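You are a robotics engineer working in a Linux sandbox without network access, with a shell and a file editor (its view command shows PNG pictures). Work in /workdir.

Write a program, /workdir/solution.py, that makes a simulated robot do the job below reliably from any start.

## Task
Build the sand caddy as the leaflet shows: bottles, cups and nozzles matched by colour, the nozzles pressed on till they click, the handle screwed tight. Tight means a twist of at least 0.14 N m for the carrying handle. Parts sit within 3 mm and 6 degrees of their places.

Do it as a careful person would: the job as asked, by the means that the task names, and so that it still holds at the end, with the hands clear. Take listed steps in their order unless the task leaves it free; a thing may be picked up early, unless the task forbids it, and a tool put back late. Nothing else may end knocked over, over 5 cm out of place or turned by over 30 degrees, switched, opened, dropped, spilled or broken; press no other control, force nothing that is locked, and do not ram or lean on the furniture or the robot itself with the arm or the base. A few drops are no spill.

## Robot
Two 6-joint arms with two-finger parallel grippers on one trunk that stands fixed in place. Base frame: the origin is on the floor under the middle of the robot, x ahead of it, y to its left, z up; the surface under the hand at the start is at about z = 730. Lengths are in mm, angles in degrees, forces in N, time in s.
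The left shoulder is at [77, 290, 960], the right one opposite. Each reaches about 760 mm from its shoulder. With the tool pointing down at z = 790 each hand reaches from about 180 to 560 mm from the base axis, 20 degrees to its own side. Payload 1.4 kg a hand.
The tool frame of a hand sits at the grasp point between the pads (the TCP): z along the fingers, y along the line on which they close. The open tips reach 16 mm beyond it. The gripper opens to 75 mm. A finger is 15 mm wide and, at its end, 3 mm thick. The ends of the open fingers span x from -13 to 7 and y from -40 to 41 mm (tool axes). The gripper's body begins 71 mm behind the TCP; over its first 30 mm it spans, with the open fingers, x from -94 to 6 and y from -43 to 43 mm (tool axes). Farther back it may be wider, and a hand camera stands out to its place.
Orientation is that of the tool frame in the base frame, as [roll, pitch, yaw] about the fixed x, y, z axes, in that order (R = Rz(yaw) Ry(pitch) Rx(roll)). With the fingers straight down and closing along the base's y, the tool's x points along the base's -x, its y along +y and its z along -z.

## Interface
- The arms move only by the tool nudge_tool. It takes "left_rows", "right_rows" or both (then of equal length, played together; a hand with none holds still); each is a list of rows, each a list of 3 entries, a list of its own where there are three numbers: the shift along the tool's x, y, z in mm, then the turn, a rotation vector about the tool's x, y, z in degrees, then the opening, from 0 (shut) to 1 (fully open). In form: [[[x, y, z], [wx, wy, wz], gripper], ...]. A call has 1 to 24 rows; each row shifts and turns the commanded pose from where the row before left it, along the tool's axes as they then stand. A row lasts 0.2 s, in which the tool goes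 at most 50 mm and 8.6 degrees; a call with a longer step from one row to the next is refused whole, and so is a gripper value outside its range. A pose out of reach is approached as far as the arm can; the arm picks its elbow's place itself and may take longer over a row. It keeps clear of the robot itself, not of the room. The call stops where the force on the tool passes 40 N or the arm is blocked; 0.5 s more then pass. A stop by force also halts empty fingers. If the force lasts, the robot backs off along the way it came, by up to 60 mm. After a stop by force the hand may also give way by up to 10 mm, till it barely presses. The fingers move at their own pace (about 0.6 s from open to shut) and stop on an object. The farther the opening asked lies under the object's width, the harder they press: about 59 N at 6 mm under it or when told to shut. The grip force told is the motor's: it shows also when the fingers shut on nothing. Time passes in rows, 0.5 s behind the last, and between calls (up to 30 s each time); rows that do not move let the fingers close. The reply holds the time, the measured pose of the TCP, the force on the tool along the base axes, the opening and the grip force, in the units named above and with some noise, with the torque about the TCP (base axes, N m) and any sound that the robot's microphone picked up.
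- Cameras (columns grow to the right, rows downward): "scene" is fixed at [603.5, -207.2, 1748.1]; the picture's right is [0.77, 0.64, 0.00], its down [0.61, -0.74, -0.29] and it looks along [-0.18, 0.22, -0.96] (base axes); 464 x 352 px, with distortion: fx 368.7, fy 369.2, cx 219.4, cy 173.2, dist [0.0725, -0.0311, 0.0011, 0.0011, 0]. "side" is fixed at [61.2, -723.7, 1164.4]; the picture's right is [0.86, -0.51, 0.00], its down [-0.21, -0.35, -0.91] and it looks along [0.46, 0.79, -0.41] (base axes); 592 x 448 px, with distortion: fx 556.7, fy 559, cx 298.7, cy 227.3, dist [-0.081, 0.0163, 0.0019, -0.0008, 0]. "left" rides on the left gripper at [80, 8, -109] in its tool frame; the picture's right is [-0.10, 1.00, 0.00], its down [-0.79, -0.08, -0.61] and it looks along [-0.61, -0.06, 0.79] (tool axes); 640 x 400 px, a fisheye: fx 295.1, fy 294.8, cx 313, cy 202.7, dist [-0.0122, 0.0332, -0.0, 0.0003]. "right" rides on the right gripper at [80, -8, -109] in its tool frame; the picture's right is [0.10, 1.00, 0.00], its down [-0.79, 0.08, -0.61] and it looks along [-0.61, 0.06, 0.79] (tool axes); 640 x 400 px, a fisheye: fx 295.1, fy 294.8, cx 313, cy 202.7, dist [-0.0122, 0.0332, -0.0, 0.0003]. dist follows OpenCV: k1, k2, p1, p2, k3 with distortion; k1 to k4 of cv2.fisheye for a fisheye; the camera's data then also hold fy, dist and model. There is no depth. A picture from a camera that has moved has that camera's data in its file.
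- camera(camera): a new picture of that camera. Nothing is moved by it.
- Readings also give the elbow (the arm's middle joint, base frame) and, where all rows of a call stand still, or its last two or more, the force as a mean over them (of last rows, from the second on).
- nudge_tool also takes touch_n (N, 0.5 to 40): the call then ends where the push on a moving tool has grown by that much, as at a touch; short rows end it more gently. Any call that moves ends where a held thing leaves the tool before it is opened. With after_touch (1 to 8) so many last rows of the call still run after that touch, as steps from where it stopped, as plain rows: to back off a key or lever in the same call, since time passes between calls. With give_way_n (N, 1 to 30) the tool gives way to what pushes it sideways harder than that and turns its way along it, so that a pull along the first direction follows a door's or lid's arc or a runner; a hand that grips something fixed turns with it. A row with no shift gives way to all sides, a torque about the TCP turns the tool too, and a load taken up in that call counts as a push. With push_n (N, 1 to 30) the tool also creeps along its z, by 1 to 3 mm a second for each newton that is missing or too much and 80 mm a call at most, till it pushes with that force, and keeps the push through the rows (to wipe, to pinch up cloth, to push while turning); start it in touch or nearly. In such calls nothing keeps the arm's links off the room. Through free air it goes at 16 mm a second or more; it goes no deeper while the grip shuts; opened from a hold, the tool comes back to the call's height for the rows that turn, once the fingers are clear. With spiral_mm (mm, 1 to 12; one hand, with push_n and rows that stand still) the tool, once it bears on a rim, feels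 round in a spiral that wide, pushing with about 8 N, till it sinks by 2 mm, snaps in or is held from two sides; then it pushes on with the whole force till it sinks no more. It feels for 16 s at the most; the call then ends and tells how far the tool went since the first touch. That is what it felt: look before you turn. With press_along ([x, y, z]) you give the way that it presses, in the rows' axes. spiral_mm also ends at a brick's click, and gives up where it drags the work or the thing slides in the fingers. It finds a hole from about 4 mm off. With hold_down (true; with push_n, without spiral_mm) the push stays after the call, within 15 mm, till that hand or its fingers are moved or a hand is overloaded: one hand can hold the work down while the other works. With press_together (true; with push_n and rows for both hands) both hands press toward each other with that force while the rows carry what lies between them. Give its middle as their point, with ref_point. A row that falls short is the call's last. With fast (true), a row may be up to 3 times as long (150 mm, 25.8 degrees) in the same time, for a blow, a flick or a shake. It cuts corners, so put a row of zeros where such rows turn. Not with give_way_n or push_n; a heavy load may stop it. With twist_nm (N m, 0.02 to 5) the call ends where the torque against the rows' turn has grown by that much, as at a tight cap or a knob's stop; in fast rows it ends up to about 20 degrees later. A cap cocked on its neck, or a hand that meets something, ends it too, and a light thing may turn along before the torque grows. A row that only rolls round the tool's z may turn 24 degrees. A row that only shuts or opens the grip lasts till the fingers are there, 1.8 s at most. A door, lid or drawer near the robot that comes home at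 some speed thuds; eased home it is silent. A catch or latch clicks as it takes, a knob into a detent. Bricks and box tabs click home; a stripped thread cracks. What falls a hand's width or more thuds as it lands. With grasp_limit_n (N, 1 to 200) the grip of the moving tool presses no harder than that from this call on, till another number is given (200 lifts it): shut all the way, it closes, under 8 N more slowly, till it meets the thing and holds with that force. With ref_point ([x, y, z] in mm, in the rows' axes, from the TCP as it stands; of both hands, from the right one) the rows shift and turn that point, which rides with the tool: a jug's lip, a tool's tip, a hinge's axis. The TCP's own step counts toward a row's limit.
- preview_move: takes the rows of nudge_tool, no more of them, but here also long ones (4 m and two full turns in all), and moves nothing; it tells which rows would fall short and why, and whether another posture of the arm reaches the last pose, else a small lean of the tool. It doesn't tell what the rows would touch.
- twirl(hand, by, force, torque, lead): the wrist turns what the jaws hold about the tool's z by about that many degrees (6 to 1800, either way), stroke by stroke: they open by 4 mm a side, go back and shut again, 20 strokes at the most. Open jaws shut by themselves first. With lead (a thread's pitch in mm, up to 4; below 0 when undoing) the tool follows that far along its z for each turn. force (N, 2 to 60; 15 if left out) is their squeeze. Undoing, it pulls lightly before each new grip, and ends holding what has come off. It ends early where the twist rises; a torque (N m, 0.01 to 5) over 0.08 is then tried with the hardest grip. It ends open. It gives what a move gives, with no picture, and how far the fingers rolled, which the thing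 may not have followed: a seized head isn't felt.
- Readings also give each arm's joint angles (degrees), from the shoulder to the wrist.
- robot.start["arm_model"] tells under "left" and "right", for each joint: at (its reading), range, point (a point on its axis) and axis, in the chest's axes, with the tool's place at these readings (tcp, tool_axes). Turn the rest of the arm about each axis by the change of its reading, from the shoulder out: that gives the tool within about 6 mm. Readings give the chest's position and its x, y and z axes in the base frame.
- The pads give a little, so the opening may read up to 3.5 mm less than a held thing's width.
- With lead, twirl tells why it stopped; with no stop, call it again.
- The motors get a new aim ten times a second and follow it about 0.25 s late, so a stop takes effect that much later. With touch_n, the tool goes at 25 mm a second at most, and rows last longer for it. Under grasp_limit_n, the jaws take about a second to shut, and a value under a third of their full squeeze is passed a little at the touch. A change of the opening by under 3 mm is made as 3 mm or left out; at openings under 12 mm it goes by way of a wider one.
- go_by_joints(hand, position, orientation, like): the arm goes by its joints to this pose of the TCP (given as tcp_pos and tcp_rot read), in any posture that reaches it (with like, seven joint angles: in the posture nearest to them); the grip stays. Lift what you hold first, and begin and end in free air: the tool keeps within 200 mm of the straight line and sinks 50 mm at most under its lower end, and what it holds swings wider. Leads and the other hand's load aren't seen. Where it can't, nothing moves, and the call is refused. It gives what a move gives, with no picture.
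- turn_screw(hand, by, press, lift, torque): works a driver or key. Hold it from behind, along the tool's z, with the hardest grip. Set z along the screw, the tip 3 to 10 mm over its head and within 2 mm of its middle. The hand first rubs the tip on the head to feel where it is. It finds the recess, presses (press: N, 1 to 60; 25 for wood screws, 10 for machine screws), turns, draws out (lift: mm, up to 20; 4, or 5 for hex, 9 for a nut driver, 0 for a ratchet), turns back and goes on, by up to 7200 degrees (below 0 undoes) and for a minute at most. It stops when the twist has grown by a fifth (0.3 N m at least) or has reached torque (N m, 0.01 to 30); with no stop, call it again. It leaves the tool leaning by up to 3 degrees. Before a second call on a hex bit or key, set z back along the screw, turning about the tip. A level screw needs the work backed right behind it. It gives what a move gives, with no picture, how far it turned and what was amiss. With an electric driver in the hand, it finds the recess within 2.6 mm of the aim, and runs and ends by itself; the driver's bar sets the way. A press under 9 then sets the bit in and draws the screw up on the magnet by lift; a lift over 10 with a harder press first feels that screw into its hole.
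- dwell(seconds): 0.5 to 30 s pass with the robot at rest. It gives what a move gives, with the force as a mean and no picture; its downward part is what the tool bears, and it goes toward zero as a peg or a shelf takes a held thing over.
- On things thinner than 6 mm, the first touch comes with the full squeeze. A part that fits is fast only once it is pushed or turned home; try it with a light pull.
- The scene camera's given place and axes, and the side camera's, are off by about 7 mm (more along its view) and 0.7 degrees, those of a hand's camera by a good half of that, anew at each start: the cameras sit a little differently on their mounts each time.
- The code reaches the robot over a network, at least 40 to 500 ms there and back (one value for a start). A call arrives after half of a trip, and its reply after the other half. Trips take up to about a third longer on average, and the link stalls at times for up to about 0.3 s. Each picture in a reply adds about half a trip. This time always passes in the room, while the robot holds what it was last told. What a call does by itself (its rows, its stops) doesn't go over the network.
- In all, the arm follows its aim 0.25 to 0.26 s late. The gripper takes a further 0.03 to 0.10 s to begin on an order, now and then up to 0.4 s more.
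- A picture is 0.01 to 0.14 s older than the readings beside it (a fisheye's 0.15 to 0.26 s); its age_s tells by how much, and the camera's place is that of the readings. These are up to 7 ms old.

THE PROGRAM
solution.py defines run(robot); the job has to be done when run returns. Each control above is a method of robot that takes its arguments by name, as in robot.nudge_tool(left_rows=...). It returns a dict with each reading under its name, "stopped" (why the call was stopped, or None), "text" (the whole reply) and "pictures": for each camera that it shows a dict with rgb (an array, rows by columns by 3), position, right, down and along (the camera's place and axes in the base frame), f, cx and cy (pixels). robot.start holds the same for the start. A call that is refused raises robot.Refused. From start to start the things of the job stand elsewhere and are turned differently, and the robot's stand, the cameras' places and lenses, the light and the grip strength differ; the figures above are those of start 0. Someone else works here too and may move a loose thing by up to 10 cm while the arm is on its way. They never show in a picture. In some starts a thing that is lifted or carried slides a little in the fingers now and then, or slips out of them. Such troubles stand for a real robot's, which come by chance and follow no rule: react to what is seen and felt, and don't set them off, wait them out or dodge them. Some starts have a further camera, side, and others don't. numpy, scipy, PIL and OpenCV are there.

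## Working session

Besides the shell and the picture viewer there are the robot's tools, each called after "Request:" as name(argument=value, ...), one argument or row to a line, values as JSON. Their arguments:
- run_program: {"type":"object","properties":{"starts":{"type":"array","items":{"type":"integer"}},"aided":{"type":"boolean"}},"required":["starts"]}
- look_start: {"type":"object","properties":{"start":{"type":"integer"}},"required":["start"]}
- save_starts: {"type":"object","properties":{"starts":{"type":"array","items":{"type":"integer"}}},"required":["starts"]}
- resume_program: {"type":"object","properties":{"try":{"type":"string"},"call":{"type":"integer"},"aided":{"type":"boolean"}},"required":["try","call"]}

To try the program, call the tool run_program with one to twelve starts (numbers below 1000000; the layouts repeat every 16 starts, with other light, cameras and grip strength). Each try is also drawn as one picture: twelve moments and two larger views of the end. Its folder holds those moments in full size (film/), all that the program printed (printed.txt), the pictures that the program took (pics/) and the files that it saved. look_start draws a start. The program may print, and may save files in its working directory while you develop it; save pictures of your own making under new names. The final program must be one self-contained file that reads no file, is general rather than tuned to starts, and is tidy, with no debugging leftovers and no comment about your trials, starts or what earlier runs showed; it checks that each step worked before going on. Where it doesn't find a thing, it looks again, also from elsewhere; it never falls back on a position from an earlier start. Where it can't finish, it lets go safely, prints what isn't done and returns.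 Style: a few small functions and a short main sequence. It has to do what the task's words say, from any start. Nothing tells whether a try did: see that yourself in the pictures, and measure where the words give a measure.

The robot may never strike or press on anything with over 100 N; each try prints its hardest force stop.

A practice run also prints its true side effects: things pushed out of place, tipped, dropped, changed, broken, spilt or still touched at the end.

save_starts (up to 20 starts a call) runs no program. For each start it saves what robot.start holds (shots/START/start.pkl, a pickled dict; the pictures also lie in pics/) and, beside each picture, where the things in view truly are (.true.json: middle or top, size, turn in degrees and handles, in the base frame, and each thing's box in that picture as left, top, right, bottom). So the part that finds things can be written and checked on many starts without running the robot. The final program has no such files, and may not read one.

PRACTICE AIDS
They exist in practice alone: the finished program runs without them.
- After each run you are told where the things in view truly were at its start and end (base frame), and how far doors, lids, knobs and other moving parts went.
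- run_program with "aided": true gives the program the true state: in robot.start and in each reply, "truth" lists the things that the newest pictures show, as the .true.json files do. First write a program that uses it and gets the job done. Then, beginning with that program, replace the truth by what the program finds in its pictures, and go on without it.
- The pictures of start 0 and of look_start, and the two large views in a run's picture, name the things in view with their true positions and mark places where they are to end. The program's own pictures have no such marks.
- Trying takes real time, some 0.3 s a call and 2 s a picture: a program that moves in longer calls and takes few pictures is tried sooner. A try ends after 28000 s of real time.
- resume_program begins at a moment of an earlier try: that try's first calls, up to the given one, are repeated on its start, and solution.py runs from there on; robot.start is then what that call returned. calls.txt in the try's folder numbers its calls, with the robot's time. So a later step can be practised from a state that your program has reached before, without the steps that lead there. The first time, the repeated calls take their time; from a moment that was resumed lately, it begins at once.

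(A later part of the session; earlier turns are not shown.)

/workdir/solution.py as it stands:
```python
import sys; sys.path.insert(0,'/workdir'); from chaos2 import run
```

```bash
cd /workdir && cat core.py | sed -n 1000,1434p
```

```text
    arm.set_opening(0)
    if not arm.grips(thing):
        arm.set_opening(thing.width + SLACK)
        return False
    seen, pinched = inv(arm.pose) @ thing.pose, UP * PINCHED[thing.kind]
    pitch = np.degrees(np.arctan2(seen[0, 2], seen[2, 2]))
    thing.carrier, thing.place = arm, pose((0, pitch, 0), apply(seen, pinched) * [1, 0, 1]) @ pose(at=-pinched)
    return True


def let_go(arm, thing, place, carrier=None):
    thing.carrier, thing.place = carrier, place
    arm.set_opening(thing.width + SLACK)
    arm.glide(arm.within_reach(shifted(arm.pose, UP * (thing.height - GRIP_HEIGHT[thing.kind] + 36))))


def pick_up(arm, thing):
    """Look at a thing and, if it is where it was, pick it up. Tells whether the hand has it.

    From near by, a glancing view or the hand's shadow can hide it, so it is then looked at from higher up.
    """
    planned, fallen = thing.pose, lies(thing.pose)
    options = lying_grasps(thing) if fallen else standing_grasps(arm, thing)
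    grasp = clearest(arm, options, thing, 50 if fallen else LIFT[thing.kind][0], thing)
    above = shifted(grasp, UP * (thing.height - GRIP_HEIGHT[thing.kind] + 32))
    arm.grip = (thing.width + SLACK) / 75
    for lookout in (above, view(arm, thing.middle, 200, 5)):
        travel(arm, lookout)
        if thing in survey(arm, [thing]):
            break
    else:
        thing.place = None
        return False
    ends = UP * [[0], [thing.height]]
    if norm(apply(thing.pose, ends) - apply(planned, ends), axis=1).max() > 12:
        return False
    moved = apply(thing.pose, UP * PINCHED[thing.kind]) - apply(planned, UP * PINCHED[thing.kind])
    if lookout is not above:
        travel(arm, shifted(above, moved))
    if not grip(arm, thing, shifted(grasp, moved)):
        thing.place, thing.upset = None, True
        return False
    arm.glide(shifted(arm.pose, UP * 25), pace=10, rest=0)
    return True


def resting_places(arm, thing):
    """Hand poses that put the held thing on the bare table, with their costs.

    Standing is best. Lying, it is easiest to stand up if it points away from the arm and doesn't lie as it did before.
    """
    righting, options = RIGHTING[thing.kind], []
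    for point in [np.array([x, np.sign(arm.base[1]) * y]) for x in (260, 295) for y in range(190, 400, 60)]:
        for lean in {0, righting / 2, -righting / 2, righting, -righting, thing.lying, -thing.lying}:
            for turn in (80, -80, 45, -45, 0):
                tool = thing.resting(point, lean, arm.bearing(point) + turn, TABLE) @ inv(thing.place)
                move, off_outward = norm(change(inv(arm.pose) @ tool)), abs(turn) if lean > 0 else 180 - abs(turn)
                extra = 0.003 * move if abs(lean) <= righting else 0.05 * off_outward + 6 * np.exp(-move / 100)
                options.append((0.2 * abs(lean) + extra, tool))
    return options


def set_down(arm, thing):
    """Put the held thing on the bare table: standing if the hand can turn that far, else lying handy for that."""
    tool = clearest(arm, resting_places(arm, thing), thing, 50)
    travel(arm, shifted(tool, UP * 30), TABLE + 110)
    arm.glide(shifted(tool, -2 * UP), pace=4)
    where = tool @ thing.place
    let_go(arm, thing, where if lies(where) else thing.resting(thing.middle, floor=TABLE))


def trace_slip(arm, thing):
    """A thing that has slipped hangs by its neck in the fingertips, or it has fallen and may have upset others."""
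    arm.send([], rest=3)
    for part in arm.things:
        part.upset = True
    if arm.opening < 2:
        thing.put(None)
    else:
        thing.place = thing.place @ pose(at=UP * (inv(thing.place)[2, 3] - CAUGHT[thing.kind]))
        look(arm, {thing: SLID}, FAR)


def free_hand(arm):
    """Set down what the hand carries, let go of anything else, and park it."""
    for _ in range(2):
        with suppress(Failure):
            if arm.load and not arm.grips(arm.load):
                trace_slip(arm, arm.load)
            if arm.load:
                set_down(arm, arm.load)
    if arm.grip == 0 and not arm.load:
        arm.set_opening(arm.opening + SLACK)
    with suppress(Failure):
        park(arm)


def nearer(arm, thing):
    """The arm, or the other one if that is clearly nearer to a thing."""
    return arm.other if norm(thing.middle - arm.base) > norm(thing.middle - arm.other.base) + 60 else arm


def take(arm, thing):
    """Get a thing upright into the hand that is nearer to it. Returns that arm."""
    for _ in range(10):
        if thing.place is None:
            search(arm, thing)
        arm = nearer(arm, thing)
        if pick_up(arm, thing):
            if not lies(thing.pose):
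                return arm
            set_down(arm, thing)
    raise Failure(f"the {thing.name} could not be taken")


def holding(thing, at, heading):
    """The hand pose that has the held thing upright with its bottom at a point."""
    hand = inv(thing.place)
    return pose((0, 0, heading - heading_of(hand)), at) @ hand


# ---------------------------------------------------------------- the job

WORK_X = 312  # where both arms reach all of the foot
UPRIGHT_WRIST = 10.4  # the tilt that puts the wrist right above the grasp point
CREEP = 0.5  # how far the hand creeps ahead as it bears down
HOME, TIGHT = 0.12, 0.18  # N m over the twist of the freely turning handle


def find_foot(arm, foot):
    """Place the foot, looking from one place after another."""
    known = [] if foot.place is None else [foot.place[:2, 3]]
    for point in (*known, (470, 0), (330, 0), (470, 140), (470, -140)):
        travel(arm, view(arm, point, 230, 10), TABLE + 230)
        picture = arm.picture()
        for guess in (*(guess_foot(arm, picture, height) for height in (24, 50, 92)), foot.place):
            if guess is not None and Sighting(arm, picture, {foot: FOOT_ROUGH}, FAR, guess).accept():
                return
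    raise Failure("the foot is nowhere to be seen")


def calibrate(arm, foot):
    """Learn the arm's errors from views of the foot, which also gives both arms one frame."""
    known = foot.place
    find_foot(arm, foot)
    if norm((foot.place - known)[:3, 3]) < 60 and abs(change(known @ inv(foot.place))[5]) < 10:
        stand = pose(at=-arm.base) @ known @ inv(foot.place) @ pose(at=arm.base)
        arm.errors[BASE] = change(stand @ step(arm.errors[BASE]))
        foot.put(known)
    for height, tilt, turn in ((130, 15, 35), (90, 30, 0), (130, 15, -35), (200, 5, 0)):
        travel(arm, view(arm, foot.place[:3, 3], height, tilt, turn))
        if not look(arm, {foot: STILL}, FAR):
            find_foot(arm, foot)


def astray(arm, foot):
    """Whether the foot is off its berth and still bare: loaded, it can't be taken by its collar."""
    return norm(foot.place[:3, 3] - foot.berth) > 20 and all(thing.carrier is not foot for thing in arm.things)


def drag(arm, foot):
    """Slide the gripped foot toward its berth, as far as the hand can go and keeps hold of it, and let it go.

    The foot is too heavy to carry, so the hand only takes some weight off it, and pulls harder as long as it sticks.
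    """
    grasp, held, whole = arm.pose, inv(arm.pose) @ foot.place, (foot.berth - foot.place[:3, 3]) * [1, 1, 0]
    pull, come = 6, np.zeros(3)
    while arm.grips(foot) and (whole - come) @ whole > 4 * norm(whole) and pull < 18:
        way = (whole - come) / norm(whole - come)
        ahead = shifted(grasp, come + way * min(20, norm(whole - come)))
        if not (arm.reaches(ahead) and arm.may_go(ahead)):
            break
        lead = arm.lead_for(pull * way + 8 * UP, (0, 0, 12))
        if not arm.send([arm.solve(between(arm.pose, ahead, part)) + lead for part in (0.5, 1)], rest=1):
            break
        before, come = come, (arm.pose @ held - foot.place)[:3, 3] * [1, 1, 0]
        pull += (come - before) @ way < 6
    arm.anchor()
    foot.put(pose((0, 0, heading_of(arm.pose @ held)), (*(arm.pose @ held)[:2, 3], TABLE)))
    arm.set_opening(foot.width + 14)


def draw_near(arm, foot):
    """Take the foot by the collar of its stud and bring it to its berth, where both arms can work on it."""
    for _ in range(6):
        if not astray(arm, foot):
            return
        middle = foot.place[:3, 3]
        collar, back = middle + UP * (COLLAR_TOP - 1), pose(at=(0, 0, -12))
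        options = [(0.2 * abs(tilt - 15) + 0.1 * abs(turn), pointing(arm.bearing(middle) + turn, tilt, collar) @ back)
                   for tilt in range(-20, 45, 5) for turn in (0, 35, -35, 70, -70)]
        grasp = clearest(arm, options, foot, 30, foot)
        arm.grip = (foot.width + 14) / 75
        travel(arm, shifted(grasp, UP * 30))
        if look(arm, {foot: FOOT_RESTING}):
            grasp = shifted(grasp, foot.place[:3, 3] - middle)
            arm.settle(shifted(grasp, UP * 22))
            arm.glide(grasp, pace=6)
            arm.settle(grasp)
            arm.set_opening(0)
            drag(arm, foot)
            arm.glide(arm.within_reach(shifted(arm.pose, UP * 60)))
        find_foot(arm, foot)
    raise Failure("the foot could not be drawn near")


def set_up(arm, foot):
    """Calibrate both arms and bring the foot within their reach."""
    find_foot(arm, foot)
    near = min(arm, arm.other, key=lambda each: norm(each.base - foot.place[:3, 3]))
    calibrate(near, foot)
    foot.berth = np.array([WORK_X, np.clip(0.55 * foot.place[1, 3], -55, 55), TABLE])  # clear of both trays
    for _ in range(4):
        draw_near(near, foot)
        known = foot.place
        calibrate(near.other, foot)
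        find_foot(near, foot)
        if norm((foot.place - known)[:3, 3]) < 12:
            return
    raise Failure("the arms don't agree where the foot is")


def sees_both(arm, thing, foot):
    """Place the held thing, which may have slid in the fingers, and what it goes on by one picture."""
    picture, below = arm.picture(), {thing.base: SEATED, foot: FOOT_RESTING}
    sighting = Sighting(arm, picture, {thing: HELD, **below})
    if sighting.score < SEEN[thing.kind][1] + 0.3:
        pinched = pose(at=UP * PINCHED[thing.kind])
        slides = [(0, 0, 0), *np.diag([8, 8, 12]), *np.diag([-8, -8, -12])]
        guesses = [thing.place @ pinched @ pose((0, pitch, 0), (x, 0, z)) @ inv(pinched) for x, z, pitch in slides]
        slid = max((Sighting(arm, picture, {thing: SLID, **below}, FAR, guess) for guess in guesses), key=lambda fit: fit.support)
        sighting = slid if slid.support > 1.3 * sighting.support else sighting
    return sighting.sees(thing.base) and sighting.accept()


def offer(arm, thing, foot):
    """Carry the held thing to just above its seat, checking both on the way. Returns the hand's heading."""
    for _ in range(3):
        options = [(0.05 * abs(turn), holding(thing, thing.seat, arm.bearing(thing.seat) + turn)) for turn in range(-100, 101, 20)]
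        heading = heading_of(clearest(arm, options, thing, LIFT[thing.kind][1], thing.base))
        for height in (LIFT[thing.kind][1], thing.entry + 16):
            travel(arm, holding(thing, thing.seat + UP * height, heading))
            if not sees_both(arm, thing, foot):
                break
        else:
            return heading
        find_foot(arm, foot)
        if astray(arm, foot):
            raise Failure("the foot has been moved")
    raise Failure(f"the {thing.name} could not be brought to its place")


def lower(arm, thing, heading, aim):
    """Lower the held thing onto a point and let it bear there lightly. Returns how far below the point it has sunk."""
    bottom = thing.place[:3, 3]
    arm.glide(holding(thing, aim + UP * 5, heading), pace=5, rest=1)
    arm.settle(holding(thing, aim + UP * 4, heading), bottom, 1.2)
    arm.glide(holding(thing, aim - UP, heading), pace=2, rest=0)
    arm.send([arm.command + arm.lead_for(-UP * force, bottom) for force in (2.5, 5)])
    return aim[2] - thing.pose[2, 3] - GIVE * arm.force[2]


def sound_rim(arm, thing, heading, rim):
    """How much lower than expected the held thing touches a rim. That tells what the camera can't: how far away it is."""
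    for depth in (0, 3):
        sunk = depth + lower(arm, thing, heading, rim - UP * depth)
        if arm.force[2] > 1:
            return sunk
    return 0


def enter(arm, thing, foot):
    """Set the held thing into its seat, trying round about where it seems to be. Returns the hand's heading."""
    for spread in (1.3, 2.3, 0.8, 1.8):
        heading = offer(arm, thing, foot)
        axes, rim = pose((0, 0, heading))[:3, :3], thing.seat + UP * thing.entry
        sunk = sound_rim(arm, thing, heading, rim + axes @ (0, 5, 0))
        if -5 < sunk < 7:
            sight = (thing.pose - arm.pose @ arm.mount)[:3, 3]
            thing.put(shifted(thing.pose, sight * sunk / sight[2]), arm)
            for x, y in spread * np.array([(0, 0), (0, 0), (-1, 0), (0, -1), (0, 1), (1, 0)]):
                if lower(arm, thing, heading, rim + axes @ (x - CREEP, y, 0)) > thing.entry / 6:
                    return heading
        arm.glide(shifted(arm.pose, UP * 15))
    raise Failure(f"the {thing.name} doesn't go in")


def slide_in(arm, thing, foot, short=0):
    """Enter the held thing and slide it down till it is at most so far short of its seat."""
    heading = enter(arm, thing, foot)
    arm.glide(holding(thing, thing.seat + UP * (short - 3), heading), pace=4)
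    if (thing.pose[:3, 3] - thing.seat)[2] > short + 3:
        arm.glide(holding(thing, thing.seat + UP * (thing.entry + 12), heading), pace=4)
        raise Failure(f"the {thing.name} doesn't slide down")


def leave(arm, thing, foot):
    """Let go of a part that is on, and see that it sits in its place."""
    let_go(arm, thing, thing.home, thing.base)
    for turn in (None, 25, -25):
        if turn:
            travel(arm, view(arm, thing.seat, thing.seat[2] - TABLE + thing.height + 45, 20, turn))
        sighting = Sighting(arm, arm.picture(), {thing: SEATED, foot: FOOT_RESTING})
        sighting.accept()
        if sighting.score > 0.8 * SEEN[thing.kind][1]:
            return
    thing.put(None)
    raise Failure(f"the {thing.name} isn't in its place")


def seat_bottle(arm, bottle, foot):
    slide_in(arm, bottle, foot)
    leave(arm, bottle, foot)


def press(arm, nozzle, heading):
    """Press the held nozzle down, harder and harder, and ease off. Tells whether it clicked."""
    arm.clicked = False
    for force in (10, 16, 21, 26, 30, 34):
        if not arm.clicked:
            arm.send([arm.links + arm.lead_for(-UP * force, nozzle.place[:3, 3])], rest=3)
    arm.glide(holding(nozzle, nozzle.seat, heading), pace=2)
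    return arm.clicked


def press_nozzle(arm, nozzle, foot):
    """Without a click the nozzle is taken higher up, lest the fingertips bear on the bottle, and pressed again."""
    heading = enter(arm, nozzle, foot)
    for _ in range(4):
        if press(arm, nozzle, heading):
            break
        nozzle.carrier, nozzle.place = nozzle.base, shifted(nozzle.home, UP * 2)
        arm.set_opening(nozzle.width + 7)
        if not grip(arm, nozzle, pose(arm.pose[:3, :3], apply(nozzle.pose, UP * (GRIP_HEIGHT["nozzle"] + 1)))):
            break
    leave(arm, nozzle, foot)
    if not arm.clicked:
        raise Failure(f"the {nozzle.name} doesn't click")


def swing(arm, point, turn):
    """Turn the hand about the vertical through a point, to a heading so far from the arm's bearing. Tells whether it got there."""
    bearing = arm.bearing(point)
    now = (heading_of(arm.pose) - bearing + 180) % 360 - 180
    turns = np.linspace(now, turn, int(abs(turn - now) / 7.6) + 2)[1:]
    return arm.follow([pointing(bearing + angle, UPRIGHT_WRIST, point) for angle in turns])


def stroke(arm, handle, squeeze, turns):
    """Take the handle's knob afresh and turn it step by step. Yields the twist after each step, as long as the grip holds."""
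    knob = apply(handle.pose, UP * (GRIP_HEIGHT["handle"] - 3))
    arm.set_opening(handle.width + SLACK)
    swing(arm, knob, 90)
    arm.settle(pointing(arm.bearing(knob) + 90, UPRIGHT_WRIST, knob))
    arm.set_opening(0, grasp_limit_n=squeeze)
    arm.send([], rest=3)
    for turn in turns:
        if not (swing(arm, knob - 2 * UP, turn) and arm.grips(handle)):
            return
        yield arm.torque[2]


def tighten(arm, handle):
    """Run the handle down with a light grip, which slips once it is home, and then pull it tight with a firm one."""
    twists = []
    for _ in range(12):
        for twist in stroke(arm, handle, 23, range(60, -91, -30)):
            twists.append(twist)
            free = np.median(twists)
            if twist > free + HOME:
                if sum(pull > free + TIGHT for pull in stroke(arm, handle, 31, (80, 70, 60))) > 1:
                    return True
                break
    return False


def screw_handle(arm, handle, foot):
    slide_in(arm, handle, foot, THREAD)
    handle.carrier, handle.place = foot, shifted(handle.home, UP * THREAD / 2)
    tight = tighten(arm, handle)
    leave(arm, handle, foot)
    if not tight:
        raise Failure("the handle doesn't get tight")


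def put_on(arm, thing, foot):
    """Take a part and fix it in its place."""
    fix = {"bottle": seat_bottle, "nozzle": press_nozzle, "handle": screw_handle}[thing.kind]
    if thing.carrier is None:
        draw_near(nearer(arm, foot), foot)
    fix(thing.carrier or take(arm, thing), thing, foot)


def persist(action, arm, thing, *others):
    """Do something with a thing, beginning again after a mishap unless that thing is already on."""
    for tries_left in reversed(range(6)):
        try:
            return action(arm, thing, *others)
        except (Failure, arm.robot.Refused) as trouble:
            if thing.is_on or not tries_left:
                raise
            print(f"Trying again: {trouble}")
            free_hand(arm)
            free_hand(arm.other)


def find_parts(left, right, left_parts, right_parts):
    """Find the parts, each by the arm on its likely side, and note how far out they stand."""
    persist(search, right, *right_parts)
    persist(search, left, *left_parts)
    for arm in (left, right):
        arm.outermost = max(arm.outermost, *(np.sign(arm.base[1]) * part.middle[1] for part in left_parts + right_parts))


def run(robot):
    foot, bottles, nozzles, handle = make_parts()
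    parts = [*bottles, *nozzles, handle]
    left, right = (Arm(robot, side, [foot, *parts]) for side in ("left", "right"))
    left.other, right.other = right, left
    try:
        for arm in (right, left):
            arm.anchor()
            arm.calibrate_mount()
            park(arm)
        persist(set_up, left, foot)
        find_parts(left, right, bottles, [*nozzles, handle])
        for part in parts:
            persist(put_on, left if part in bottles else right, part, foot)
        print("The sand caddy is built.")
    except (Failure, robot.Refused) as trouble:
        missing = [part.name for part in parts if not part.is_on]
        print(f"Stopped: {trouble}. Not put on: {', '.join(missing) or 'nothing'}.")
    for arm in (left, right):
        with suppress(robot.Refused):
            free_hand(arm)
```

Request:
run_program(
  starts=[8012,8016,8017,8019],
  aided=true,
)

```text
start 8012: the program ran to its end; ended at 571 s after 361 calls; force stops 0; side effects: none; picture: runs/064_start8012/film.png
truly, at the start (base frame, mm): caddy foot middle [465.0, 28.0, 747.0], turned -9.0 degrees; red sand bottle middle [503.0, 234.0, 772.0], turned -141.0 degrees; yellow sand bottle middle [507.0, 422.0, 772.0], turned -66.0 degrees; green sand bottle middle [507.0, 328.0, 772.0], turned -91.0 degrees; blue sand bottle middle [418.0, 366.0, 772.0], turned -143.0 degrees; purple sand bottle middle [420.0, 283.0, 772.0], turned -66.0 degrees; red nozzle middle [495.0, -277.0, 749.0], turned -92.0 degrees; yellow nozzle middle [406.0, -361.0, 749.0], turned -92.0 degrees; green nozzle middle [413.0, -191.0, 749.0], turned -92.0 degrees; blue nozzle middle [411.0, -275.0, 749.0], turned -92.0 degrees; purple nozzle middle [496.0, -192.0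, 749.0], turned -92.0 degrees; carrying handle middle [492.0, -372.0, 812.0], turned -92.0 degrees; bottle tray middle [465.0, 329.0, 737.0], turned -91.0 degrees; caddy leaflet middle [680.0, 50.0, 863.0], turned -89.0 degrees; nozzle tray middle [455.0, -281.0, 738.0], turned -92.0 degrees
truly, at the end (base frame, mm): caddy foot middle [319.0, 15.0, 747.0], turned 0.0 degrees; red sand bottle middle [318.0, -41.0, 782.0], turned 175.0 degrees; yellow sand bottle middle [372.0, -4.0, 782.0], turned -124.0 degrees; green sand bottle middle [351.0, 60.0, 782.0], turned -134.0 degrees; blue sand bottle middle [286.0, 61.0, 782.0], turned 121.0 degrees; purple sand bottle middle [265.0, -1.0, 782.0], turned -81.0 degrees; red nozzle middle [495.0, -277.0, 749.0], turned -92.0 degrees; yellow nozzle middle [406.0, -361.0, 749.0], turned -92.0 degrees; green nozzle middle [413.0, -191.0, 749.0], turned -92.0 degrees; blue nozzle middle [411.0, -275.0, 749.0], turned -92.0 degrees; purple nozzle middle [496.0, -192.0, 749.0], turned -92.0 degrees; carrying handle middle [492.0, -372.0, 812.0], turned -92.0 degrees; nozzle tray middle [455.0, -281.0, 738.0], turned -92.0 degrees; caddy leaflet middle [680.0, 50.0, 863.0], turned -89.0 degrees; bottle tray middle [465.0, 329.0, 737.0], turned -91.0 degrees; batik mat middle [681.0, -292.0, 754.0], its own corners [[761.0, -251.0, 731.0], [679.0, -390.0, 733.0], [738.0, -340.0, 754.0], [622.0, -224.0, 731.0]], 22% lying open
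Trying again: the purple bottle has slipped
Trying again: the green bottle has slipped
Trying again: the yellow bottle has slipped
ended at purple nozzle

start 8016: the program ran to its end; ended at 758 s after 421 calls; force stops 0; side effects: none; picture: runs/064_start8016/film.png
truly, at the start (base frame, mm): caddy foot middle [512.0, 38.0, 747.0], turned 28.0 degrees; red sand bottle middle [553.0, 227.0, 772.0], turned -140.0 degrees; yellow sand bottle middle [553.0, 415.0, 772.0], turned -65.0 degrees; green sand bottle middle [555.0, 321.0, 772.0], turned -90.0 degrees; blue sand bottle middle [295.0, 350.0, 768.0], turned 129.0 degrees; purple sand bottle middle [469.0, 275.0, 772.0], turned -65.0 degrees; red nozzle middle [532.0, -252.0, 749.0], turned -94.0 degrees; yellow nozzle middle [440.0, -332.0, 749.0], turned -94.0 degrees; green nozzle middle [454.0, -163.0, 749.0], turned -94.0 degrees; blue nozzle middle [448.0, -247.0, 749.0], turned -94.0 degrees; purple nozzle middle [536.0, -167.0, 749.0], turned -94.0 degrees; carrying handle middle [525.0, -347.0, 812.0], turned -94.0 degrees; bottle tray middle [513.0, 321.0, 737.0], turned -90.0 degrees; nozzle tray middle [492.0, -254.0, 738.0], turned -94.0 degrees
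truly, at the end (base frame, mm): caddy foot middle [318.0, 24.0, 747.0], turned 27.0 degrees; red sand bottle middle [553.0, 227.0, 772.0], turned -140.0 degrees; yellow sand bottle middle [553.0, 415.0, 772.0], turned -65.0 degrees; green sand bottle middle [310.0, 72.0, 788.0], turned -102.0 degrees; blue sand bottle middle [268.0, 49.0, 782.0], turned 48.0 degrees; purple sand bottle middle [279.0, -15.0, 782.0], turned -93.0 degrees; red nozzle middle [532.0, -252.0, 749.0], turned -94.0 degrees; yellow nozzle middle [440.0, -332.0, 749.0], turned -94.0 degrees; green nozzle middle [454.0, -163.0, 749.0], turned -94.0 degrees; blue nozzle middle [448.0, -247.0, 749.0], turned -94.0 degrees; purple nozzle middle [536.0, -167.0, 749.0], turned -94.0 degrees; carrying handle middle [525.0, -347.0, 812.0], turned -94.0 degrees; nozzle tray middle [492.0, -254.0, 738.0], turned -94.0 degrees; bottle tray middle [513.0, 321.0, 737.0], turned -90.0 degrees
Trying again: the purple bottle has slipped
Trying again: the blue bottle has slipped
Trying again: the green bottle has slipped
Trying again: the green bottle is nowhere to be seen
Trying again: the green bottle is nowhere to be seen
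ended at green bottle

start 8017: the program ran to its end; ended at 497 s after 334 calls; force stops 0; side effects: none; picture: runs/064_start8017/film.png
truly, at the start (base frame, mm): caddy foot middle [526.0, -56.0, 747.0], turned 85.0 degrees; red sand bottle middle [562.0, 167.0, 772.0], turned -137.0 degrees; yellow sand bottle middle [551.0, 354.0, 772.0], turned -62.0 degrees; green sand bottle middle [558.0, 261.0, 772.0], turned -87.0 degrees; blue sand bottle middle [453.0, 319.0, 772.0], turned 74.0 degrees; purple sand bottle middle [475.0, 210.0, 772.0], turned -62.0 degrees; red nozzle middle [553.0, -314.0, 749.0], turned -90.0 degrees; yellow nozzle middle [467.0, -401.0, 749.0], turned -90.0 degrees; green nozzle middle [468.0, -231.0, 749.0], turned -90.0 degrees; blue nozzle middle [469.0, -315.0, 749.0], turned -90.0 degrees; purple nozzle middle [551.0, -229.0, 749.0], turned -90.0 degrees; carrying handle middle [553.0, -409.0, 812.0], turned -90.0 degrees; nozzle tray middle [513.0, -319.0, 738.0], turned -90.0 degrees; bottle tray middle [516.0, 258.0, 737.0], turned -87.0 degrees
truly, at the end (base frame, mm): caddy foot middle [308.0, -28.0, 747.0], turned 85.0 degrees; red sand bottle middle [363.0, -33.0, 782.0], turned -169.0 degrees; yellow sand bottle middle [329.0, 24.0, 782.0], turned -92.0 degrees; green sand bottle middle [265.0, 9.0, 782.0], turned -81.0 degrees; blue sand bottle middle [259.0, -58.0, 782.0], turned 12.0 degrees; purple sand bottle middle [320.0, -83.0, 782.0], turned -105.0 degrees; red nozzle middle [553.0, -314.0, 749.0], turned -90.0 degrees; yellow nozzle middle [467.0, -401.0, 749.0], turned -90.0 degrees; green nozzle middle [468.0, -231.0, 749.0], turned -90.0 degrees; blue nozzle middle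 [469.0, -315.0, 749.0], turned -90.0 degrees; purple nozzle middle [551.0, -229.0, 749.0], turned -90.0 degrees; carrying handle middle [553.0, -409.0, 812.0], turned -90.0 degrees; nozzle tray middle [513.0, -319.0, 738.0], turned -90.0 degrees; bottle tray middle [516.0, 258.0, 737.0], turned -87.0 degrees; caddy leaflet middle [746.0, 4.0, 863.0], turned -90.0 degrees
Trying again: the blue bottle has slipped
Trying again: the green bottle has slipped
Trying again: the yellow bottle has slipped
ended at purple nozzle

start 8019: the program ran to its end; ended at 584 s after 405 calls; force stops 0; side effects: none; picture: runs/064_start8019/film.png
truly, at the start (base frame, mm): caddy foot middle [491.0, 37.0, 747.0], turned -93.0 degrees; red sand bottle middle [557.0, 235.0, 772.0], turned -139.0 degrees; yellow sand bottle middle [554.0, 423.0, 772.0], turned -64.0 degrees; green sand bottle middle [558.0, 329.0, 772.0], turned -89.0 degrees; blue sand bottle middle [333.0, 336.0, 768.0], turned 150.0 degrees; purple sand bottle middle [472.0, 282.0, 772.0], turned -64.0 degrees; red nozzle middle [544.0, -227.0, 749.0], turned -92.0 degrees; yellow nozzle middle [455.0, -312.0, 749.0], turned -92.0 degrees; green nozzle middle [461.0, -142.0, 749.0], turned -92.0 degrees; blue nozzle middle [460.0, -226.0, 749.0], turned -92.0 degrees; purple nozzle middle [544.0, -142.0, 749.0], turned -92.0 degrees; carrying handle middle [541.0, -322.0, 812.0], turned -92.0 degrees; nozzle tray middle [504.0, -231.0, 738.0], turned -92.0 degrees; bottle tray middle [516.0, 329.0, 737.0], turned -89.0 degrees
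truly, at the end (base frame, mm): caddy foot middle [317.0, 19.0, 747.0], turned -88.0 degrees; red sand bottle middle [261.0, 17.0, 782.0], turned 152.0 degrees; yellow sand bottle middle [302.0, -34.0, 782.0], turned -133.0 degrees; green sand bottle middle [363.0, -12.0, 782.0], turned -139.0 degrees; blue sand bottle middle [361.0, 54.0, 782.0], turned 102.0 degrees; purple sand bottle middle [297.0, 72.0, 782.0], turned -57.0 degrees; red nozzle middle [544.0, -227.0, 749.0], turned -92.0 degrees; yellow nozzle middle [455.0, -312.0, 749.0], turned -92.0 degrees; green nozzle middle [461.0, -142.0, 749.0], turned -92.0 degrees; blue nozzle middle [460.0, -226.0, 749.0], turned -92.0 degrees; purple nozzle middle [544.0, -142.0, 749.0], turned -92.0 degrees; carrying handle middle [541.0, -322.0, 812.0], turned -92.0 degrees; nozzle tray middle [504.0, -231.0, 738.0], turned -92.0 degrees; bottle tray middle [516.0, 329.0, 737.0], turned -89.0 degrees
Trying again: the purple bottle has slipped
Trying again: the blue bottle has slipped
Trying again: the green bottle has slipped
ended at purple nozzle
```

```bash
cd /workdir && cp core.py core_v10.py && rm -rf src_v10 && cp -r src src_v10 && cp core.py solution.py && head -8 solution.py && grep -n "open(\|truth\|pickle\|import " solution.py
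```

```text
"""Build the sand caddy: bottles into their cups, nozzles onto the bottles, the handle onto the stud.

Every part is a turned shape whose outline is fitted to the hand cameras' pictures. The same fits
calibrate the arms, whose true poses differ from their readings. Lengths are in mm, angles in degrees.
"""
from contextlib import suppress

import cv2
6:from contextlib import suppress
8:import cv2
9:import numpy as np
10:from numpy.linalg import inv, norm
11:from scipy.ndimage import gaussian_filter1d
12:from scipy.spatial.transform import Rotation
```

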